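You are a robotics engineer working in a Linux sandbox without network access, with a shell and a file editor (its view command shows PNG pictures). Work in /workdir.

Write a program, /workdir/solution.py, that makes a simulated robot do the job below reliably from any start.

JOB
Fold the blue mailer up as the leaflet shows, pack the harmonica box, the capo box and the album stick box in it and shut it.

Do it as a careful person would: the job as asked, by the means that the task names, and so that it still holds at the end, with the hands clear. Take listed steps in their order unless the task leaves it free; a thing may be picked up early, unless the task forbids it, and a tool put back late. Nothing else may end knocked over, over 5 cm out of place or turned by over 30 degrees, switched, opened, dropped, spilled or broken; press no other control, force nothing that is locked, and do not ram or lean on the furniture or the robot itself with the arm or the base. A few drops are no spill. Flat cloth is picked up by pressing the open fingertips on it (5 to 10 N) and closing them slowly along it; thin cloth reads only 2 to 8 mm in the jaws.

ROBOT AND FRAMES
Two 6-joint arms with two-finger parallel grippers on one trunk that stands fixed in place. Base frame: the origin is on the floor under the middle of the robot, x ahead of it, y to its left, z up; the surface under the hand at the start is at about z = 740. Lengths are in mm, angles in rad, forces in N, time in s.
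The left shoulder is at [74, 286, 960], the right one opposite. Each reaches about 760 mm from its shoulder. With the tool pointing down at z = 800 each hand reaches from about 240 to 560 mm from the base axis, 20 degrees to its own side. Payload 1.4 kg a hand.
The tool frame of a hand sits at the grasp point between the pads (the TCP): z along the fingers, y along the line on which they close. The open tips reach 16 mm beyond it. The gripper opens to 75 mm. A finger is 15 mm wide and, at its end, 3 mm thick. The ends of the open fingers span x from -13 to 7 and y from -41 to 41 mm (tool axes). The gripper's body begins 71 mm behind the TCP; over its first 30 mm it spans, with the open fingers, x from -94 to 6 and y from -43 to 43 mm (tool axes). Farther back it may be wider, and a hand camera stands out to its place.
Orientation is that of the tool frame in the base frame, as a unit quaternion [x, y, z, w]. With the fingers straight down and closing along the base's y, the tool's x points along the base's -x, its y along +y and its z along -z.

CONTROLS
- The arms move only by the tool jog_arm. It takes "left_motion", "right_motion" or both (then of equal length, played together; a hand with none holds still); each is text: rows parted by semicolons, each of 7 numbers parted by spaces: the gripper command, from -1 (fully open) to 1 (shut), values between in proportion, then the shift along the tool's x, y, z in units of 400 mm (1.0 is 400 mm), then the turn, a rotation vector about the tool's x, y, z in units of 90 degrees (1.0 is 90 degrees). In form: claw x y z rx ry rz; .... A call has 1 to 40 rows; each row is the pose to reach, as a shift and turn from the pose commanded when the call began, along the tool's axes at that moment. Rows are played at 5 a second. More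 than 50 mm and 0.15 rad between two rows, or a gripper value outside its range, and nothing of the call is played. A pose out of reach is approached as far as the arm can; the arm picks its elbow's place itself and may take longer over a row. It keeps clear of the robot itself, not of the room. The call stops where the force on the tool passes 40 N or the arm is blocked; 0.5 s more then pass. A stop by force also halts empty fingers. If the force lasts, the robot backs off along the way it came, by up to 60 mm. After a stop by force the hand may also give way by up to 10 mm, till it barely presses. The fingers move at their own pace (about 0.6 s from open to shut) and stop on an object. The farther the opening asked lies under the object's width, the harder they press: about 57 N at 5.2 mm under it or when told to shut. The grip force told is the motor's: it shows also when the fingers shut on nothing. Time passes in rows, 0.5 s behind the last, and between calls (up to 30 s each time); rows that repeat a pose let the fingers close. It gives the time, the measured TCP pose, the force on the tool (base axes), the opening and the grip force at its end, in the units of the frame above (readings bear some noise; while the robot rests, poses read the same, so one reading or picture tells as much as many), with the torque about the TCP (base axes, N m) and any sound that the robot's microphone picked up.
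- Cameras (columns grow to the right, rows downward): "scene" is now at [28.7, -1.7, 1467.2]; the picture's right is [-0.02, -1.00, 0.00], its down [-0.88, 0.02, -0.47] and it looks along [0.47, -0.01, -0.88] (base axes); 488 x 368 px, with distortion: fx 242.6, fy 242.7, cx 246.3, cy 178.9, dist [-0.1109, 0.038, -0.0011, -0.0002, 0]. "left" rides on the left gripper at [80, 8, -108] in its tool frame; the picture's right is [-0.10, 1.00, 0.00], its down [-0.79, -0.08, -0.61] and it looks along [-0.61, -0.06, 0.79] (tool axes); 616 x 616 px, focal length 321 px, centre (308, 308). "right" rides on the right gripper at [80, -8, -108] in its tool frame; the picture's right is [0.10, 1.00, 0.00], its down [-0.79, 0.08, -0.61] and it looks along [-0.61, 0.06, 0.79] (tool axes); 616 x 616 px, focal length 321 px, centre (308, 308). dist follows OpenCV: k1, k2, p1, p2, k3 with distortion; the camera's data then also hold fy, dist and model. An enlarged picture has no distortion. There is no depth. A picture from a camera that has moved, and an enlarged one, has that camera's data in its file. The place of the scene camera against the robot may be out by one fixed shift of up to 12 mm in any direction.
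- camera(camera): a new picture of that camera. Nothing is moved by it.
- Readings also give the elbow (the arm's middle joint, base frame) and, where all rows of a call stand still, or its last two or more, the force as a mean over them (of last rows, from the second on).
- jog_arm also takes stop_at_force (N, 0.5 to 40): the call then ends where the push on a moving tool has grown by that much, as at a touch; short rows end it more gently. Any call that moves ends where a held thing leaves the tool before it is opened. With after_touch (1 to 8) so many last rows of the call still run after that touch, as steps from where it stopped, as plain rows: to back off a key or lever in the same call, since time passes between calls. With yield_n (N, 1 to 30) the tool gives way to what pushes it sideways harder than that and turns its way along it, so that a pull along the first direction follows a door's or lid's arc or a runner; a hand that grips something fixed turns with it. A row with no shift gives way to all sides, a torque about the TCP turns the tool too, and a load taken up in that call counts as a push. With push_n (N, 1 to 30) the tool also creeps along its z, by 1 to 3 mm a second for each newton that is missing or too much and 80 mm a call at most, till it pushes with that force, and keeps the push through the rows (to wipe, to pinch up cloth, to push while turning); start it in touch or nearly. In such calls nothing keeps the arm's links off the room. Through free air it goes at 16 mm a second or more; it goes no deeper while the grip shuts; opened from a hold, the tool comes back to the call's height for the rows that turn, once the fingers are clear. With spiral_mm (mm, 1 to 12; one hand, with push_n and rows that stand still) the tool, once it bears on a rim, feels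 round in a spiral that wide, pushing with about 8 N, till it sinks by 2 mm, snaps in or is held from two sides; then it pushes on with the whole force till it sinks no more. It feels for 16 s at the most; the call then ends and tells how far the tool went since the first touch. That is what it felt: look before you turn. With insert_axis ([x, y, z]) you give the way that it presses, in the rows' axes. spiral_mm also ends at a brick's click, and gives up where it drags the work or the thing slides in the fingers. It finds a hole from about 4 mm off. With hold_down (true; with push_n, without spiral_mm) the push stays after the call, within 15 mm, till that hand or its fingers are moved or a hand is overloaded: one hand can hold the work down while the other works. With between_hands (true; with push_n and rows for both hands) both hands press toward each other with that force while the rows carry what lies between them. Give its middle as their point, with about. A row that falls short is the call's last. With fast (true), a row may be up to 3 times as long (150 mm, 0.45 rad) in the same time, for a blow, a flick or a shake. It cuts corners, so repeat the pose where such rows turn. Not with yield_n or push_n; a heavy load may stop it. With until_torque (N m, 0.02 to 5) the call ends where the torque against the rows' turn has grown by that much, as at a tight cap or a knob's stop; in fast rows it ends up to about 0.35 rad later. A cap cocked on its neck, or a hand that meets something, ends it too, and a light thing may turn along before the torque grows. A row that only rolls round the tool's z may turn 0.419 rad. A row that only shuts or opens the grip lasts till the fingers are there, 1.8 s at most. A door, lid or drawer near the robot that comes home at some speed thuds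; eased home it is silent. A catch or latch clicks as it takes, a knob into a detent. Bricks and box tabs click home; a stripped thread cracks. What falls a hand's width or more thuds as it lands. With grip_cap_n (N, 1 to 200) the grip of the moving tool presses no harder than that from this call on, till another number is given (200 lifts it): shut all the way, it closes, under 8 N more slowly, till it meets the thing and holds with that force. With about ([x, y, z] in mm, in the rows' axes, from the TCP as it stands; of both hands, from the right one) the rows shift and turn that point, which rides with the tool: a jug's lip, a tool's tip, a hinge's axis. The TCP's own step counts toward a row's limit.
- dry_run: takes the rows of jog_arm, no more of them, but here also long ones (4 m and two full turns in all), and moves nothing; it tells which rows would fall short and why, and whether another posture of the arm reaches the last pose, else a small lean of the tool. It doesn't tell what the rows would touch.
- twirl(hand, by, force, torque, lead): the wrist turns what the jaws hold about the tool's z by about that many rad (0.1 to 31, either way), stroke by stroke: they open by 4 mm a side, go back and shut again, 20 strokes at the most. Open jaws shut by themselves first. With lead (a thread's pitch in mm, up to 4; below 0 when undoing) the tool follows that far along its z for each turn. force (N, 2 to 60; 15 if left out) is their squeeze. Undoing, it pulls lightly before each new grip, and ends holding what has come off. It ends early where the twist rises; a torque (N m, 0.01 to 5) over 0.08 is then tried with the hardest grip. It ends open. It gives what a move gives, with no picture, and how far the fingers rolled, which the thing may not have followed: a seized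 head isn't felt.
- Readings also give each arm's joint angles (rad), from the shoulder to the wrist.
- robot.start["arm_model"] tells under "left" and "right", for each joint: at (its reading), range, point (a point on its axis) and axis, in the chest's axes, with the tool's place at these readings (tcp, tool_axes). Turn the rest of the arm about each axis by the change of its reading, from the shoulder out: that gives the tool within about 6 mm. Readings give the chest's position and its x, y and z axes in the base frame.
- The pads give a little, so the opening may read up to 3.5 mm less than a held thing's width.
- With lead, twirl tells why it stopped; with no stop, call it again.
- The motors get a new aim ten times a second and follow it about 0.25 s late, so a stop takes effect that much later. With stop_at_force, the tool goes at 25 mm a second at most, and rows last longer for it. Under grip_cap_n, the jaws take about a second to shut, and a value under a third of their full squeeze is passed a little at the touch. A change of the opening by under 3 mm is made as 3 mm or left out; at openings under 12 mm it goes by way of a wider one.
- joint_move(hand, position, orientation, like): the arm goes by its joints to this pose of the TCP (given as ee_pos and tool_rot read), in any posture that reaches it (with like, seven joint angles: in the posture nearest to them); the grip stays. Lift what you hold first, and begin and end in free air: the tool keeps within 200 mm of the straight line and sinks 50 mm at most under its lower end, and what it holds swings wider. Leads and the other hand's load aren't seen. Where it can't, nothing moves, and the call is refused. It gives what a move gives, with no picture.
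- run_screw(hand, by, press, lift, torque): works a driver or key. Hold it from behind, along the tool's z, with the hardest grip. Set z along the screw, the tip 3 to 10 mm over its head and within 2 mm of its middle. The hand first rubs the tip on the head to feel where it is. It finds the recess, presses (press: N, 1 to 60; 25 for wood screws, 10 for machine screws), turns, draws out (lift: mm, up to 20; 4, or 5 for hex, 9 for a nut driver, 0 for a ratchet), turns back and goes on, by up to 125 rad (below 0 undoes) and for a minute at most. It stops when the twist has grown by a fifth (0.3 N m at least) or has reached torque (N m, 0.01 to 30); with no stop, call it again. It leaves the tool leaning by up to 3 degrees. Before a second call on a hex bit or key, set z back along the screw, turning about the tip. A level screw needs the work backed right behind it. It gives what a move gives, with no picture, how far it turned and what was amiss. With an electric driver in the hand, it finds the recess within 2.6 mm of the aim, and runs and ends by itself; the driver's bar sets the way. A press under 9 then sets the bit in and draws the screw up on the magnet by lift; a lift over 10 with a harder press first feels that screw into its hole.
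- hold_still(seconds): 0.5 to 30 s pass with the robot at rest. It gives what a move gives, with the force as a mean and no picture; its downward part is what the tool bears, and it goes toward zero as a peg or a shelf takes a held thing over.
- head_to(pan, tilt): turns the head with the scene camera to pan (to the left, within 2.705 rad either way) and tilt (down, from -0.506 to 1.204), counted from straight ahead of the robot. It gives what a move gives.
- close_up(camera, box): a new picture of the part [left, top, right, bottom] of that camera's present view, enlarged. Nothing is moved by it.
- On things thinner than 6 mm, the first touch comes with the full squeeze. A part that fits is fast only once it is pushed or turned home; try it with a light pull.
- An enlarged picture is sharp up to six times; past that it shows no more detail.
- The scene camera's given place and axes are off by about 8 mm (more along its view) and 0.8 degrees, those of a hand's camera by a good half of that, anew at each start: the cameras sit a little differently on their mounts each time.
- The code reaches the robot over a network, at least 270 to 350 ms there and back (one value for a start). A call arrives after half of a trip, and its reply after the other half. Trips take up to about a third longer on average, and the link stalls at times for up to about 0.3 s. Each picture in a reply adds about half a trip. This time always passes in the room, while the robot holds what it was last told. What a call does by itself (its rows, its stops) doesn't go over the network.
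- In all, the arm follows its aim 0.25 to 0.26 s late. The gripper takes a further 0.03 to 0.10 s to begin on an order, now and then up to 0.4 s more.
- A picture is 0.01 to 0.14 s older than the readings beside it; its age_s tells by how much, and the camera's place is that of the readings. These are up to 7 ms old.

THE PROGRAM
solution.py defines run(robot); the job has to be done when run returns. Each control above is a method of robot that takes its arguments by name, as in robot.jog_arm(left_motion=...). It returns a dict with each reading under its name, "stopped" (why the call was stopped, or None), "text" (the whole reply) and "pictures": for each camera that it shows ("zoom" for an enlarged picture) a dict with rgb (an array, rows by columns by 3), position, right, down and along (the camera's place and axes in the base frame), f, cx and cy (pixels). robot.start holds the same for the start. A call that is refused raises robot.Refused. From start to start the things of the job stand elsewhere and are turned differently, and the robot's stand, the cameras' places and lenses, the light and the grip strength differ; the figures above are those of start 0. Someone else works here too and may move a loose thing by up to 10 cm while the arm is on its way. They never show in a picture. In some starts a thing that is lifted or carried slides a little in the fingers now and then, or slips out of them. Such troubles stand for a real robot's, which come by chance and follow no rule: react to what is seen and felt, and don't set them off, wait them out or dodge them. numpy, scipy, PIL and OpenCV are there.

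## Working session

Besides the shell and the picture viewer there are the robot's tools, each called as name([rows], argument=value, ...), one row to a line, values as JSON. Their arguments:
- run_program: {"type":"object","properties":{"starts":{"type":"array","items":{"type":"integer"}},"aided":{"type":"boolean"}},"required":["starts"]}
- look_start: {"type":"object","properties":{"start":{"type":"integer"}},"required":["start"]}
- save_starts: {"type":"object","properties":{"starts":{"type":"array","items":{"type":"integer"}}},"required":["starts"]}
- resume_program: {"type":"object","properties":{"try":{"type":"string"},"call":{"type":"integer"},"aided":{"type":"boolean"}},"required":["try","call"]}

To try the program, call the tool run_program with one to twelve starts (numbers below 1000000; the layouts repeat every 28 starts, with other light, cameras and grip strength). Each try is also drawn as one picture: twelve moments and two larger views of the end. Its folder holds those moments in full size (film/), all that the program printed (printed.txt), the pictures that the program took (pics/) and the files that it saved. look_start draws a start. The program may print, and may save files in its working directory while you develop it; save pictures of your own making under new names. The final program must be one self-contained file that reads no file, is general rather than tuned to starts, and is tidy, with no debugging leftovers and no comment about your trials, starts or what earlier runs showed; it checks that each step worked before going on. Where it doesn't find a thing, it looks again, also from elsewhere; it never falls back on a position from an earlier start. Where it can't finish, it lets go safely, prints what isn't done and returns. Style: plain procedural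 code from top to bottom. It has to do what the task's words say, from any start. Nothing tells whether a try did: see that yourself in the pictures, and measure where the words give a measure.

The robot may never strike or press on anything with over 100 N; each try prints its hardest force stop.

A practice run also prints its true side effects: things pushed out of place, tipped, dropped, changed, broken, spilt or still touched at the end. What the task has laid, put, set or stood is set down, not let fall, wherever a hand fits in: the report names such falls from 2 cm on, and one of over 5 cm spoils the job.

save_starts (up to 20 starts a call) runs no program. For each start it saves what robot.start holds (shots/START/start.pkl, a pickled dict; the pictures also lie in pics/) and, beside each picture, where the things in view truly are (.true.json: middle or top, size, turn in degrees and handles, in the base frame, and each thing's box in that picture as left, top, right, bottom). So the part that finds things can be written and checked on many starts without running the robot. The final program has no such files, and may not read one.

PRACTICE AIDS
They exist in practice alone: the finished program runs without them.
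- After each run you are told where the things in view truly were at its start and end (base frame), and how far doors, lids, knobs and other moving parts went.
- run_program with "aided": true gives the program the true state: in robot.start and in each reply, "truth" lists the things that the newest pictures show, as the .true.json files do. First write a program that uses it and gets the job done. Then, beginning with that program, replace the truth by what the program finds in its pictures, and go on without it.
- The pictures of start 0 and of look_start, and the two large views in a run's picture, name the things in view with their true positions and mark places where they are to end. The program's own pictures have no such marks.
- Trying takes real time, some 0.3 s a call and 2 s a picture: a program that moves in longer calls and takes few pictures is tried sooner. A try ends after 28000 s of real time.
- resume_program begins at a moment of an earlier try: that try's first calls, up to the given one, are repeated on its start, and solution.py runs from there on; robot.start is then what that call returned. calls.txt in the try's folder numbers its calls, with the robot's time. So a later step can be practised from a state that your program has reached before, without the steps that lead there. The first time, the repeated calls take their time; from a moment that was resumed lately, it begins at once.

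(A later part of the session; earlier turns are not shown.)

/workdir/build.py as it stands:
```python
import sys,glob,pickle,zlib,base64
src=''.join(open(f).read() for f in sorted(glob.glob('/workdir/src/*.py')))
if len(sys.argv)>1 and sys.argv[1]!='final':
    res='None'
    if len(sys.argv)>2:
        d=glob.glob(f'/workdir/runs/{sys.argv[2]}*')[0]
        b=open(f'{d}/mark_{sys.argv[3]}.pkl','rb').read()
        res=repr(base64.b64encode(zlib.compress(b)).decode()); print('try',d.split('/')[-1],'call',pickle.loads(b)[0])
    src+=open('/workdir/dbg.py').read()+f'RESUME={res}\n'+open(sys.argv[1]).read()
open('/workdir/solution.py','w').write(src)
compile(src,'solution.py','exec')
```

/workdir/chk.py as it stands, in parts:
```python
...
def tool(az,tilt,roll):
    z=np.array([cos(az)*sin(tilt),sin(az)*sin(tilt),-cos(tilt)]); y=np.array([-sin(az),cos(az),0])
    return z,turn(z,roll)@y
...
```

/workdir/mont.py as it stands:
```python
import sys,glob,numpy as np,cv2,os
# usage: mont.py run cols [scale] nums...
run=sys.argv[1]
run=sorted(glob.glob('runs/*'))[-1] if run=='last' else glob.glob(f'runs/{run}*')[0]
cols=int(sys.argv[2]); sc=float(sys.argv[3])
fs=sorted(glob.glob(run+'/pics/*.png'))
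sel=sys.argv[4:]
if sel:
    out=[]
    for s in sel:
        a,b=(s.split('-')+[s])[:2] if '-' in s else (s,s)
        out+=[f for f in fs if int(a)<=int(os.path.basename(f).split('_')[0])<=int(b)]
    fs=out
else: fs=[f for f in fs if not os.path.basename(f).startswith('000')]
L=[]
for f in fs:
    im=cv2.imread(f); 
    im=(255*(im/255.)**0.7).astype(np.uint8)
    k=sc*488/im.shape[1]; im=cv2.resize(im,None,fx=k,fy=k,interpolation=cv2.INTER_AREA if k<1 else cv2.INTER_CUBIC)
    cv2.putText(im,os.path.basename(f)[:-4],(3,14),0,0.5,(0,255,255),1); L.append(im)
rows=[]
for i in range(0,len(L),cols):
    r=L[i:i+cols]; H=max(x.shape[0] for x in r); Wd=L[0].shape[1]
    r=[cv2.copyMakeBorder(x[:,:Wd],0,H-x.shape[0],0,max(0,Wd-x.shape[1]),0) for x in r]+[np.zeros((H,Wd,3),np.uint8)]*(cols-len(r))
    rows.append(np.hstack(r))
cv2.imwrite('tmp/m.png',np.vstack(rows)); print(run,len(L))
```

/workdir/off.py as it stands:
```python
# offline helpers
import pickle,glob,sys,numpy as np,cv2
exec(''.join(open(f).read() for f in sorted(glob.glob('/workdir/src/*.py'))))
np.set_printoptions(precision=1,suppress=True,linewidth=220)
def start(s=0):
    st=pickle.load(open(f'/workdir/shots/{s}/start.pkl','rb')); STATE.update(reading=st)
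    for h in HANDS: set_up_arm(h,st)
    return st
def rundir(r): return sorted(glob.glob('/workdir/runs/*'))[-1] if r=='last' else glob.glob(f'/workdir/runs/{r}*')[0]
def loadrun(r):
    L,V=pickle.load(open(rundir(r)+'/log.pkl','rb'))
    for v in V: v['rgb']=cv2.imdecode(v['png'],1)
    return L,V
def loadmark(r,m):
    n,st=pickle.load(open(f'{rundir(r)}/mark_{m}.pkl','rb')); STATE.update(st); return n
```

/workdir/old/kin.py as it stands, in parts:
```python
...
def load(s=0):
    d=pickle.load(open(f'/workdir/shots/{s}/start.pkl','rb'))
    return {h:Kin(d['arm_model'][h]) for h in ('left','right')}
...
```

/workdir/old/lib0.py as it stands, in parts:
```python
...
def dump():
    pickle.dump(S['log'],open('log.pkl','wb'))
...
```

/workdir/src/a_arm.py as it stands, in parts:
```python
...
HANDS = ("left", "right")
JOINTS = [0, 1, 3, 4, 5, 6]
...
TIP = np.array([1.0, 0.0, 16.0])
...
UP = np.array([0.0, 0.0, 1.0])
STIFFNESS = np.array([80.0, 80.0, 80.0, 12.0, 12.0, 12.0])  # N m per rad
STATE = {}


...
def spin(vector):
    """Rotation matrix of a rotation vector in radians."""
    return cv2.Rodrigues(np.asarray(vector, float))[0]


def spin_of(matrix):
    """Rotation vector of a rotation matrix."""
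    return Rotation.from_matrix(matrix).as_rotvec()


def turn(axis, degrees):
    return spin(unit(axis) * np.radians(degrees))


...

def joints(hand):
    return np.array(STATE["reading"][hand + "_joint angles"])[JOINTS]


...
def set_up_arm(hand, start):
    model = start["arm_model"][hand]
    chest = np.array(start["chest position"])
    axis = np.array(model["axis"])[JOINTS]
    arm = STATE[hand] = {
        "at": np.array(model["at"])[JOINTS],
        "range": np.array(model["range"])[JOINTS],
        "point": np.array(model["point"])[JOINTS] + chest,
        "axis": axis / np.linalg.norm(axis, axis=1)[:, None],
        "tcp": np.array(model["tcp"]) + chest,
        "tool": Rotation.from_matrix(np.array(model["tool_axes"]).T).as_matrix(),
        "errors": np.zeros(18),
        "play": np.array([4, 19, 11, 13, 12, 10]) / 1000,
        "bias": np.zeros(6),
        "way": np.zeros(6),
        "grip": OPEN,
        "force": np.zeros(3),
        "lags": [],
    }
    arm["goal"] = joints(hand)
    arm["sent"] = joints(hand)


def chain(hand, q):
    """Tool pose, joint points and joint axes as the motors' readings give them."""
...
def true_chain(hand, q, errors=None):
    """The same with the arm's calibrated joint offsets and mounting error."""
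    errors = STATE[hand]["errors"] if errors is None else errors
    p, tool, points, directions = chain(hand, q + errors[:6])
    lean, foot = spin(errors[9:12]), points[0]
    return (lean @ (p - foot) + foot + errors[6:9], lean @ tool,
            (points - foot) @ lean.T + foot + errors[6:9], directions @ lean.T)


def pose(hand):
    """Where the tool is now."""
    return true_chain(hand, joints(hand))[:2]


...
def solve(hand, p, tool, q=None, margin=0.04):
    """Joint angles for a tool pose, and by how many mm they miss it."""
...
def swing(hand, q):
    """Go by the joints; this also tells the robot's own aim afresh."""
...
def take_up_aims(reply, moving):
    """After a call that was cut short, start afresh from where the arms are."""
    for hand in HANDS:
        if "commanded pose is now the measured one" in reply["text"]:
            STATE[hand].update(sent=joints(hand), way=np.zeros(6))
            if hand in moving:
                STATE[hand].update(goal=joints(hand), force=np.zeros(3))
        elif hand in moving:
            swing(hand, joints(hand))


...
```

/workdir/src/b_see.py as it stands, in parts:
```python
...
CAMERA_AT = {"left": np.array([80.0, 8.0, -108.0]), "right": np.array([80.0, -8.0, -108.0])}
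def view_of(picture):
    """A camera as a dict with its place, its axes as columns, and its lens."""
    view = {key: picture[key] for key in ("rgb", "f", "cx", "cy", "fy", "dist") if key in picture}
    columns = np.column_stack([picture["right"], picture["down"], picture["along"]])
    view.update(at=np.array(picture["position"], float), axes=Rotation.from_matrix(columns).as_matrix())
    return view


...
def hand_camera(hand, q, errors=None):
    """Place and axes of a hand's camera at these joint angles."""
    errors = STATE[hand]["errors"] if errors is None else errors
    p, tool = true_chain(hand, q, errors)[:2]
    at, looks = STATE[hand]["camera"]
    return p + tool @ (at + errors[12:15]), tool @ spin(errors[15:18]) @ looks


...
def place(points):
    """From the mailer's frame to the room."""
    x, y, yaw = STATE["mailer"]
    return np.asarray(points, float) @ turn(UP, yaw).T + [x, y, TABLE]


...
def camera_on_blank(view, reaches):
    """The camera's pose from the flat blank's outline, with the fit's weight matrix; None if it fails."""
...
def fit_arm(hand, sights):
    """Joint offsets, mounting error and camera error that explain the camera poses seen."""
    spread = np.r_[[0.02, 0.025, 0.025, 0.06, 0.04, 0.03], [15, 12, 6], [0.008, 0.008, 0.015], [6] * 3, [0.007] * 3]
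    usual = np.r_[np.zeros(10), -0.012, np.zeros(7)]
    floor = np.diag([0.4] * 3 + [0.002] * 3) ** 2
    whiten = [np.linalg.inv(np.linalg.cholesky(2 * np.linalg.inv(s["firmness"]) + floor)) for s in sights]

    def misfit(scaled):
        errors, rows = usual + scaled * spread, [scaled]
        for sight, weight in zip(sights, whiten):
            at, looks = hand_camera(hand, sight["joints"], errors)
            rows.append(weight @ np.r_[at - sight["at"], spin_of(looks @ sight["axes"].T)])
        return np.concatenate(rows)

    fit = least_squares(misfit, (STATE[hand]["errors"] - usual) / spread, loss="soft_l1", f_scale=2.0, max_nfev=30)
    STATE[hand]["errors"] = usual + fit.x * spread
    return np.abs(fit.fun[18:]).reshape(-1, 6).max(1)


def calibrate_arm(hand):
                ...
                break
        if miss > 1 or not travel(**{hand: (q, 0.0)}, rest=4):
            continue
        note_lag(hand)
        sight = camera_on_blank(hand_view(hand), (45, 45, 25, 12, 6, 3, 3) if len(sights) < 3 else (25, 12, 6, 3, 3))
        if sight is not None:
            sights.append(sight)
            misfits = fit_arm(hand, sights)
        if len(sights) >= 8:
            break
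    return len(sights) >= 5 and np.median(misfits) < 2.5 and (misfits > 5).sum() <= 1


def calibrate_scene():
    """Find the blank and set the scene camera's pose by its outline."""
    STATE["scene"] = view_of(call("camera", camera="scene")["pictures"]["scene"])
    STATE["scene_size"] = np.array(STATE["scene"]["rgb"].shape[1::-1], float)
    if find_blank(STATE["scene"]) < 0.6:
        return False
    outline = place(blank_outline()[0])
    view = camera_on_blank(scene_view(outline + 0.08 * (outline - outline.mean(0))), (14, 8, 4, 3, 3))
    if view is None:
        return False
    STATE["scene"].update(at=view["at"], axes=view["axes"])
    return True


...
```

View /workdir/tmp/m.png

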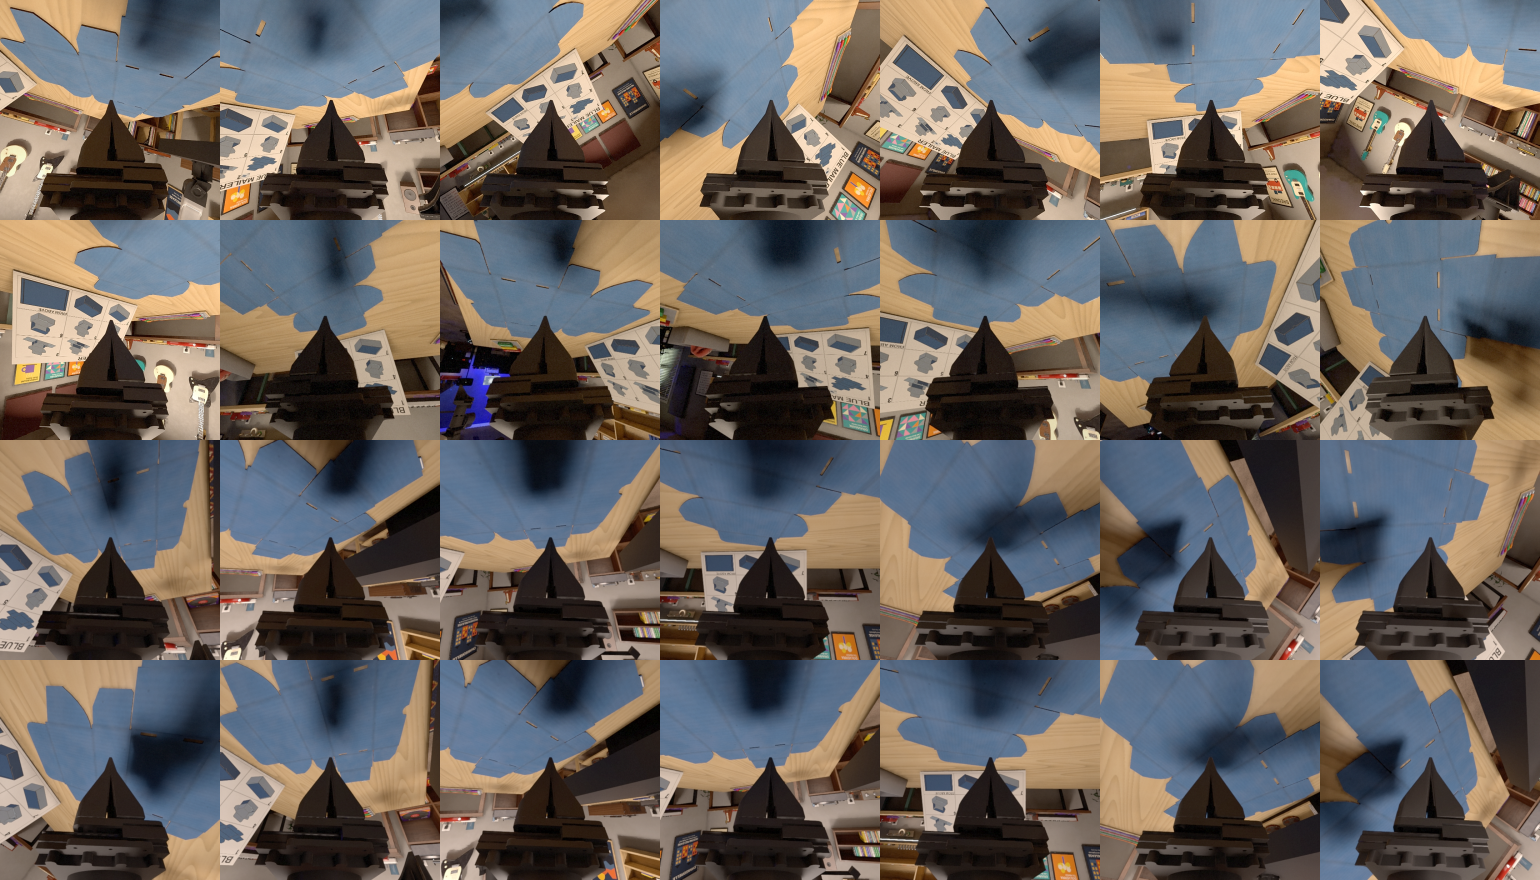

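```bash
cd /workdir && cat > tmp/cal.py <<'E'
import sys; sys.path.insert(0,'/workdir')
from off import *
import os
def sights_of(s):
    f=f'tmp/sights{s}.pkl'
    st=start(s); L,V=loadrun(f'052_start{s}')
    for h in HANDS:
        v=view_of(st['pictures'][h]); p,tool=pose(h); STATE[h]['camera']=(CAMERA_AT[h],tool.T@v['axes'])
    if os.path.exists(f):
        o,STATE['mailer']=pickle.load(open(f,'rb')); return o
    o={h:[] for h in HANDS}; m=[v for v in V if 'hand' in v][0]['mailer']; STATE['mailer']=m
    for v in V:
        if 'hand' in v and np.allclose(v['mailer'],m):
            w=camera_on_blank(v,(45,45,25,12,6,3,3))
            if w is not None:
                w={k:x for k,x in w.items() if k not in('rgb','png')}; w['way']=np.sign([l for l in L if l[0]==v['n']][0][2][v['hand']][1]-v['joints']); o[v['hand']].append(w)
    o={h:x[:8] for h,x in o.items()}
    pickle.dump((o,m),open(f,'wb')); return o
ST=(1,3,5,7,10,12,13,14,19,23,25,26)
if __name__=='__main__':
  for s in ST:
    o=sights_of(s)
    for h in HANDS:
        for _ in range(2): m=fit_arm(h,o[h])
        e=[]
        for w in o[h]:
            at,looks=hand_camera(h,w['joints']); p,R=true_chain(h,w['joints'])[:2]; t=p+R@TIP
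            e.append(np.linalg.norm(w['at']+w['axes']@looks.T@(t-at)-t))
        print(s,h[0],len(m),m,'tip',np.array(e))
E
python3 tmp/cal.py
```

```text
1 l 8 [2.1 0.9 2.1 1.5 0.5 3.5 1.1 2.4] tip [1.1 1.2 1.3 2.3 0.5 1.6 0.6 1.5]
1 r 8 [1.8 1.  2.1 2.3 1.3 2.8 2.3 3.6] tip [2.5 0.7 2.7 2.3 0.7 2.2 2.  1.3]
3 l 8 [2.2 1.2 2.1 2.2 2.9 3.4 1.2 3.1] tip [1.3 1.  2.6 2.4 1.9 1.4 1.  0.7]
3 r 8 [1.5 3.8 2.4 0.5 2.  3.5 1.7 2.5] tip [1.6 2.5 3.  0.6 2.  2.6 0.9 2.1]
5 l 8 [2.2 1.2 2.  2.2 2.2 4.9 0.9 2.8] tip [0.9 0.9 1.5 2.2 1.6 1.9 0.3 1.2]
5 r 8 [1.8 1.7 3.6 1.3 2.2 2.6 1.1 1.9] tip [1.5 1.6 3.2 1.  1.3 1.3 1.6 0.6]
7 l 8 [1.1 4.  3.  2.  2.3 4.3 1.8 3.4] tip [0.8 1.7 3.7 1.9 2.4 1.5 1.8 2.2]
7 r 8 [2.7 1.9 2.  1.3 2.4 1.7 2.8 3.8] tip [1.3 2.3 6.5 1.3 2.1 1.4 2.  2.9]
10 l 8 [1.9 1.4 2.  2.9 2.  5.5 1.  2.9] tip [1.7 0.7 1.4 3.1 1.3 1.7 1.  0.9]
10 r 8 [2.2 1.3 2.8 1.1 4.9 3.7 1.4 3.2] tip [2.4 0.9 2.9 0.4 2.4 2.1 1.7 1.6]
12 l 8 [2.1 1.1 2.  2.4 2.6 4.5 1.9 2.7] tip [1.1 0.7 1.8 2.  2.2 1.6 2.  0.8]
12 r 8 [2.1 2.9 2.1 0.9 2.4 3.2 1.7 3.8] tip [2.  1.6 2.9 0.5 1.7 2.2 1.5 2.1]
13 l 8 [1.8 1.4 1.8 1.7 1.7 3.4 0.9 3.1] tip [2.  1.1 1.5 2.7 0.9 1.3 0.9 1.7]
13 r 8 [1.1 3.  1.6 1.3 2.3 4.1 2.5 3.7] tip [1.5 1.7 1.3 1.2 1.4 2.7 1.9 3.2]
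14 l 8 [1.6 1.6 2.7 2.2 1.4 3.6 1.5 2.6] tip [1.4 0.7 2.5 1.8 1.2 1.2 1.7 1.2]
14 r 8 [3.  3.2 2.  1.3 2.8 4.  2.  1.6] tip [2.9 1.5 2.2 1.7 1.7 1.8 1.7 1. ]
19 l 8 [2.1 0.9 2.1 1.5 0.5 3.5 1.1 2.4] tip [1.1 1.2 1.3 2.3 0.4 1.6 0.6 1.5]
19 r 8 [1.8 1.  2.1 2.2 1.2 2.9 2.3 3.6] tip [2.5 0.7 2.7 2.3 0.7 2.2 2.  1.3]
23 l 8 [1.3 1.6 2.1 1.4 1.7 4.9 1.6 2. ] tip [0.4 0.9 2.2 1.7 1.  2.  0.6 1.6]
23 r 8 [1.5 2.  1.9 0.3 0.9 2.  2.  4.2] tip [0.6 1.2 1.9 0.6 0.4 1.1 2.1 3.4]
25 l 8 [3.4 1.5 1.4 1.3 2.8 2.7 1.2 1.7] tip [1.7 1.4 1.7 1.2 1.8 1.5 1.2 0.9]
25 r 5 [2.5 3.3 0.8 3.7 0.7] tip [1.8 5.1 0.6 3.1 0.6]
26 l 8 [1.8 1.3 2.7 2.3 1.5 4.9 1.2 2.4] tip [1.5 0.9 1.9 2.9 1.  1.5 1.2 1.5]
26 r 8 [0.9 2.3 1.4 1.6 2.1 3.1 2.5 2.1] tip [0.6 2.2 2.5 0.9 2.7 2.5 0.9 4. ]
```

```bash
cd /workdir && sed -i "s|else glob.glob(f'/workdir/runs/{r}\*')\[0\]|else sorted(glob.glob(f'/workdir/runs/{r}*'),key=len)[0]|" off.py && sed -i "s|d=glob.glob(f'/workdir/runs/{sys.argv\[2\]}\*')\[0\]|d=sorted(glob.glob(f'/workdir/runs/{sys.argv[2]}*'),key=len)[0]|" build.py && sed -i "s|else glob.glob(f'runs/{run}\*')\[0\]|else sorted(glob.glob(f'runs/{run}*'),key=len)[0]|" mont.py && rm tmp/sights1.pkl && cat > tmp/cal2.py <<'E'
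import sys; sys.path.insert(0,'/workdir'); sys.path.insert(0,'/workdir/tmp')
from cal import *
def grav(h,q):
    p,R,P,A=chain(h,q)
    ms=[(p+R@[-35,0,-110],1.2,5),(P[3],0.5,2),((P[2]+P[3])/2,0.9,2),((P[1]+P[2])/2,1.2,1)]
    return np.array([sum(np.cross(c-P[j],[0,0,-9.81*m])@A[j]/1000 for c,m,k in ms if j<=k) for j in range(6)])
sp0=np.r_[[0.02,0.025,0.025,0.06,0.04,0.03],[15,12,6],[0.008,0.008,0.015],[6]*3,[0.007]*3]
us0=np.r_[np.zeros(10),-0.012,np.zeros(7)]
floor=np.diag([0.4]*3+[0.002]*3)**2
D=[]
for s in ST:
    o=sights_of(s)
    for h in HANDS:
        fit_arm(h,o[h]); e0=STATE[h]['errors'].copy(); rows=[]
        for w in o[h]:
            q=w['joints']; W=np.linalg.inv(np.linalg.cholesky(2*np.linalg.inv(w['firmness'])+floor))
            def r(e):
                at,looks=hand_camera(h,q,e); return np.r_[at-w['at'],spin_of(looks@w['axes'].T)]
            r0=r(e0); J=np.column_stack([(r(e0+d)-r0)/d.sum() for d in np.diag(sp0*.02)])
            p,R=true_chain(h,q)[:2]; lev=p+R@TIP-w['at']
            T=np.hstack([np.eye(3),-np.array([[0,-lev[2],lev[1]],[lev[2],0,-lev[0]],[-lev[1],lev[0],0]])])
            rows.append(dict(r=r0+J@(us0-e0),J=J,W=W,T=T,g=grav(h,q),way=w['way'],q=q))
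        D.append((s,h,rows))
pickle.dump(D,open('/workdir/tmp/D.pkl','wb'))
E
python3 tmp/cal2.py; cat > tmp/cal3.py <<'E'
import pickle,numpy as np
np.set_printoptions(precision=1,suppress=True,linewidth=200)
D=pickle.load(open('/workdir/tmp/D.pkl','rb'))
sp0=np.r_[[0.02,0.025,0.025,0.06,0.04,0.03],[15,12,6],[0.008,0.008,0.015],[6]*3,[0.007]*3]
def run(name,feats,sps,common=True):
    sp=np.r_[sp0,sps] if len(sps) else sp0; mean=np.zeros(len(sp))
    def X(w): return np.hstack([w['J']]+[w['J'][:,:6]*f(w) for f in feats])
    def fit(rows,mean,sp):
        A=np.vstack([w['W']@X(w) for w in rows]); b=np.concatenate([w['W']@(w['r']+X(w)@mean) for w in rows]); wt=np.ones(len(b))
        for _ in range(3):
            x=-np.linalg.solve(A.T@(A*wt[:,None])+np.diag(1/sp**2),A.T@(b*wt)); wt=1/np.sqrt(1+((A@x+b)/2)**2)
        return mean+x
    for _ in range(12 if common else 1):
        F=np.array([fit(r,mean,sp) for _,_,r in D])
        if common: mean[18:]=F[:,18:].mean(0)
    loo=[];ins=[]
    for (_,_,rows),x0 in zip(D,F):
        for i,w in enumerate(rows):
            x=fit(rows[:i]+rows[i+1:],mean,sp); loo.append(np.linalg.norm(w['T']@(w['r']+X(w)@x))); ins.append(np.abs(w['W']@(w['r']+X(w)@x0)).max())
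    print(name,'loo med %.2f p90 %.2f  misfit %.2f'%(np.median(loo),np.percentile(loo,90),np.median(ins)),'mean',mean[18:]*1000,'sd',F[:,18:].std(0)*1000); return F
run('base',[],[])
g=lambda w:w['g']; way=lambda w:w['way']; sg=lambda w:np.tanh(w['g']/0.1); qq=lambda w:w['q']-[0,.7,1.2,.8,1.57,0]
G=[.001,.003,.005,.02,.02,.02]
run('flex',[g],G); run('way',[way],[.005]*6); run('signg',[sg],[.005]*6); run('scale',[qq],[.01]*6)
run('flex+way',[g,way],G+[.005]*6); run('flex+sg',[g,sg],G+[.005]*6); run('flex+scale',[g,qq],G+[.01]*6); F=run('flex+way+sg',[g,way,sg],G+[.005]*12)
print(F[:,:18].mean(0)*np.r_[[1000]*6,1,1,1,[1000]*3,1,1,1,[1000]*3]); print(F[:,:18].std(0)*np.r_[[1000]*6,1,1,1,[1000]*3,1,1,1,[1000]*3])
print(np.array([w['g'] for w in D[0][2]]))
E
python3 tmp/cal3.py
```

```text
base loo med 2.57 p90 4.14  misfit 2.08 mean [] sd []
flex loo med 2.31 p90 3.99  misfit 1.73 mean [ 0.   0.8  3.2  7.3 19.2 23.7] sd [0.  0.6 1.6 5.2 7.3 6. ]
way loo med 2.24 p90 3.93  misfit 1.44 mean [-3.4 -1.4 -2.  -1.8 -1.3 -1.5] sd [0.8 1.1 1.4 1.2 1.1 0.5]
signg loo med 2.53 p90 4.20  misfit 1.86 mean [0.  3.8 1.8 4.  3.9 4.1] sd [0.  0.4 0.5 1.2 1.6 1.6]
scale loo med 2.44 p90 3.83  misfit 1.76 mean [-13.1  -2.6  -6.5  -9.6 -10.6  -0.1] sd [6.3 4.4 3.8 3.8 2.6 0.9]
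flex+way loo med 1.96 p90 3.56  misfit 1.12 mean [ 0.   1.   2.1  7.3 14.3  1.6 -2.9 -1.3 -0.4 -0.2 -0.3 -1.1] sd [0.  0.8 1.9 4.3 4.8 7.  0.7 1.  1.  1.  0.8 0.5]
flex+sg loo med 2.27 p90 3.97  misfit 1.60 mean [ 0.   0.8  3.1  8.6 -6.1  3.6  0.   0.3 -3.1 -0.4  6.2  2.8] sd [0.  0.6 1.7 6.  9.8 2.6 0.  0.3 0.5 1.7 1.7 1.4]
flex+scale loo med 2.47 p90 3.88  misfit 1.58 mean [  0.    2.    1.3   8.    6.4   7.9 -10.7  -9.8   1.    2.2  -8.6   0.4] sd [0.  0.8 1.9 4.9 6.7 5.4 7.1 2.8 4.  3.5 2.3 0.8]
flex+way+sg loo med 2.02 p90 3.65  misfit 1.04 mean [ 0.   1.   2.2  7.2  0.9  1.8 -2.9 -1.4 -0.4 -0.3 -0.8 -0.9  0.   0.9 -3.5  0.1  3.2  0.8] sd [0.  0.8 2.  4.4 6.2 3.5 0.7 1.  1.  1.  0.8 0.7 0.  0.4 0.5 1.1 1.1 2. ]
[  0.6   1.7  -6.5  12.3  -3.1 -10.    3.6  -3.6  -0.9  -0.9  -1.4   1.3   0.1  -0.7   1.3  -0.6  -1.7   0.4]
[11.2  8.8 12.2 51.6 22.6 28.9 15.5 11.3  3.3  3.6  4.9  6.2  3.5  2.4  2.7  4.   5.4  1.6]
[[ 0.  10.7  5.2 -0.1  0.  -0. ]
 [ 0.  10.6  5.2  0.1  0.3 -0. ]
 [ 0.   5.9  4.8  0.7  0.1 -0. ]
 [ 0.   8.7  5.2  0.3 -0.2 -0. ]
 [ 0.  12.6  5.4  0.1 -0.1  0. ]
 [ 0.  11.9  4.7 -0.4  0.4 -0.1]
 [ 0.   8.   4.9  0.5  0.4 -0.1]
 [ 0.  11.   5.1  0.  -0.2  0. ]]
```

```bash
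cd /workdir && python3 - <<'E'
s=open('src/a_arm.py').read()
s=s.replace('''STATE = {}
''','''SAG = np.array([0.0, 1.0, 2.1, 7.3, 14.0, 2.0]) / 1000  # rad per N m, beyond the readings
BACKLASH = np.array([2.9, 1.3, 0.4, 0.3, 0.3, 1.1]) / 1000  # rad
STATE = {}
''',1)
s=s.replace('''def joints(hand):
    return np.array(STATE["reading"][hand + "_joint angles"])[JOINTS]
''','''def motors(hand):
    return np.array(STATE["reading"][hand + "_joint angles"])[JOINTS]


def joints(hand):
    return motors(hand) - BACKLASH * STATE[hand]["way"]
''')
s=s.replace('''    arm["goal"] = joints(hand)
    arm["sent"] = joints(hand)
''','''    arm.update(goal=motors(hand), sent=motors(hand))
''')
s=s.replace('''        "play": np.array([4, 19, 11, 13, 12, 10]) / 1000,''','''        "play": np.array([7, 22, 13, 12, 12, 11]) / 1000,''')
s=s.replace('''    """The same with the arm's calibrated joint offsets and mounting error."""
    errors = STATE[hand]["errors"] if errors is None else errors
    p, tool, points, directions = chain(hand, q + errors[:6])
''','''    """The same with the arm's sag and its calibrated joint offsets and mounting error."""
    errors = STATE[hand]["errors"] if errors is None else errors
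    p, tool, points, directions = chain(hand, q + errors[:6])
    arms = 1.2 * (p + tool @ [-35, 0, -110] - points)  # kg mm about each joint
    arms[1:3] += 0.95 * points[3] + 0.45 * points[2] - 1.4 * points[1:3]
    arms[1] += 0.6 * (points[2] - points[1])
    sag = (SAG * 0.00981 * (arms[:, 0] * directions[:, 1] - arms[:, 1] * directions[:, 0]))[:, None] * directions
    p, tool = p + np.cross(sag, p - points).sum(0), spin(sag.sum(0)) @ tool
''')
s=s.replace('''STATE[hand].update(sent=joints(hand), way=np.zeros(6))''','''STATE[hand].update(sent=motors(hand), way=np.zeros(6))''')
s=s.replace('''            swing(hand, joints(hand))''','''            swing(hand, motors(hand))''')
open('src/a_arm.py','w').write(s)
s=open('src/b_see.py').read()
s=s.replace('''    STATE["scene"].update(at=view["at"], axes=view["axes"])
    return True
''','''    twist = np.degrees(spin_of(STATE["scene"]["axes"] @ view["axes"].T)[2])
    middle = place([0, 0, 0])
    STATE["scene"].update(at=middle + turn(UP, twist) @ (view["at"] - middle), axes=turn(UP, twist) @ view["axes"])
    STATE["mailer"][2] += twist
    return True
''')
s=s.replace('''[0.02, 0.025, 0.025, 0.06, 0.04, 0.03], [15, 12, 6], [0.008, 0.008, 0.015], [6] * 3, [0.007] * 3]
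    usual = np.r_[np.zeros(10), -0.012, np.zeros(7)]
''','''[0.02, 0.02, 0.02, 0.06, 0.03, 0.035], [15, 12, 6], [0.008, 0.008, 0.015], [5] * 3, [0.007] * 3]
''').replace("errors, rows = usual + scaled * spread","errors, rows = scaled * spread").replace('(STATE[hand]["errors"] - usual) / spread','STATE[hand]["errors"] / spread').replace('= usual + fit.x * spread','= fit.x * spread')
s=s.replace("np.median(misfits) < 2.5 and (misfits > 5).sum() <= 1","np.median(misfits) < 3.5 and (misfits > 7).sum() <= 1").replace("if len(sights) >= 8:","if len(sights) >= 10:")
open('src/b_see.py','w').write(s)
s=open('tmp/cal.py').read()
s=s.replace("    for h in HANDS:\n        for _ in range(2): m=fit_arm","    for h in HANDS:\n        for w in o[h]: w['joints']=w['joints']-BACKLASH*w['way']\n        for _ in range(2): m=fit_arm")
open('tmp/cal.py','w').write(s)
E
python3 tmp/cal.py | head -12; cat > tmp/top.py <<'E'
import sys; sys.path.insert(0,'/workdir')
from off import *
ims=[]
for s in (1,3,5,7,10,12,13,14,19,23,25,26):
    L,V=loadrun(f'052_start{s}'); v=V[0]
    ims.append((255*(v['rgb']/255.)**0.7).astype('uint8')[20:300,40:440])
cv2.imwrite('/workdir/tmp/m.png',np.vstack([np.hstack(ims[i:i+4]) for i in range(0,12,4)])[...,::-1])
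E
python3 tmp/top.py
```

```text
1 l 8 [1.1 0.8 0.9 1.4 0.6 1.  0.8 0.7] tip [1.2 1.2 0.9 2.7 0.5 0.3 0.1 0.5]
1 r 8 [1.7 1.3 1.7 1.3 1.  1.3 1.3 2.8] tip [1.4 0.6 2.1 2.1 0.6 1.2 1.  1.7]
3 l 8 [1.6 0.8 1.4 1.8 1.7 0.7 0.6 1.1] tip [0.9 0.8 2.3 1.8 1.2 0.4 1.  0.3]
3 r 8 [3.2 1.4 1.2 1.4 3.  1.6 1.3 1.7] tip [3.2 0.8 1.2 1.9 1.6 1.2 1.  2. ]
5 l 8 [1.3 0.5 1.4 1.9 1.1 1.1 1.  0.5] tip [1.7 0.4 0.4 2.  0.9 0.6 0.6 0.3]
5 r 8 [0.7 1.  1.1 0.4 1.  1.5 1.3 1.3] tip [0.4 0.7 1.7 0.4 0.6 1.1 0.4 0.4]
7 l 8 [1.2 2.1 1.8 1.6 3.1 1.6 1.2 1.1] tip [0.6 1.2 2.3 1.2 2.3 0.4 1.6 1.4]
7 r 8 [1.  0.6 3.4 2.5 1.1 1.4 1.1 5.3] tip [0.6 0.8 6.1 2.5 1.  1.3 0.6 2.8]
10 l 8 [0.9 1.1 0.8 2.6 0.9 1.1 0.7 0.9] tip [0.9 0.5 0.6 2.7 0.7 0.5 0.3 0.3]
10 r 8 [0.9 1.1 1.6 2.2 2.  1.1 2.9 1.2] tip [0.5 0.7 1.6 1.6 1.2 0.8 2.5 0.5]
12 l 8 [2.  1.  1.3 2.  2.  1.4 1.2 0.9] tip [2.7 0.5 1.1 1.6 1.8 0.3 1.5 0.5]
12 r 8 [1.  1.7 0.8 1.9 2.  1.1 1.5 1.5] tip [0.5 1.2 1.6 1.1 1.4 0.9 1.5 0.9]
```

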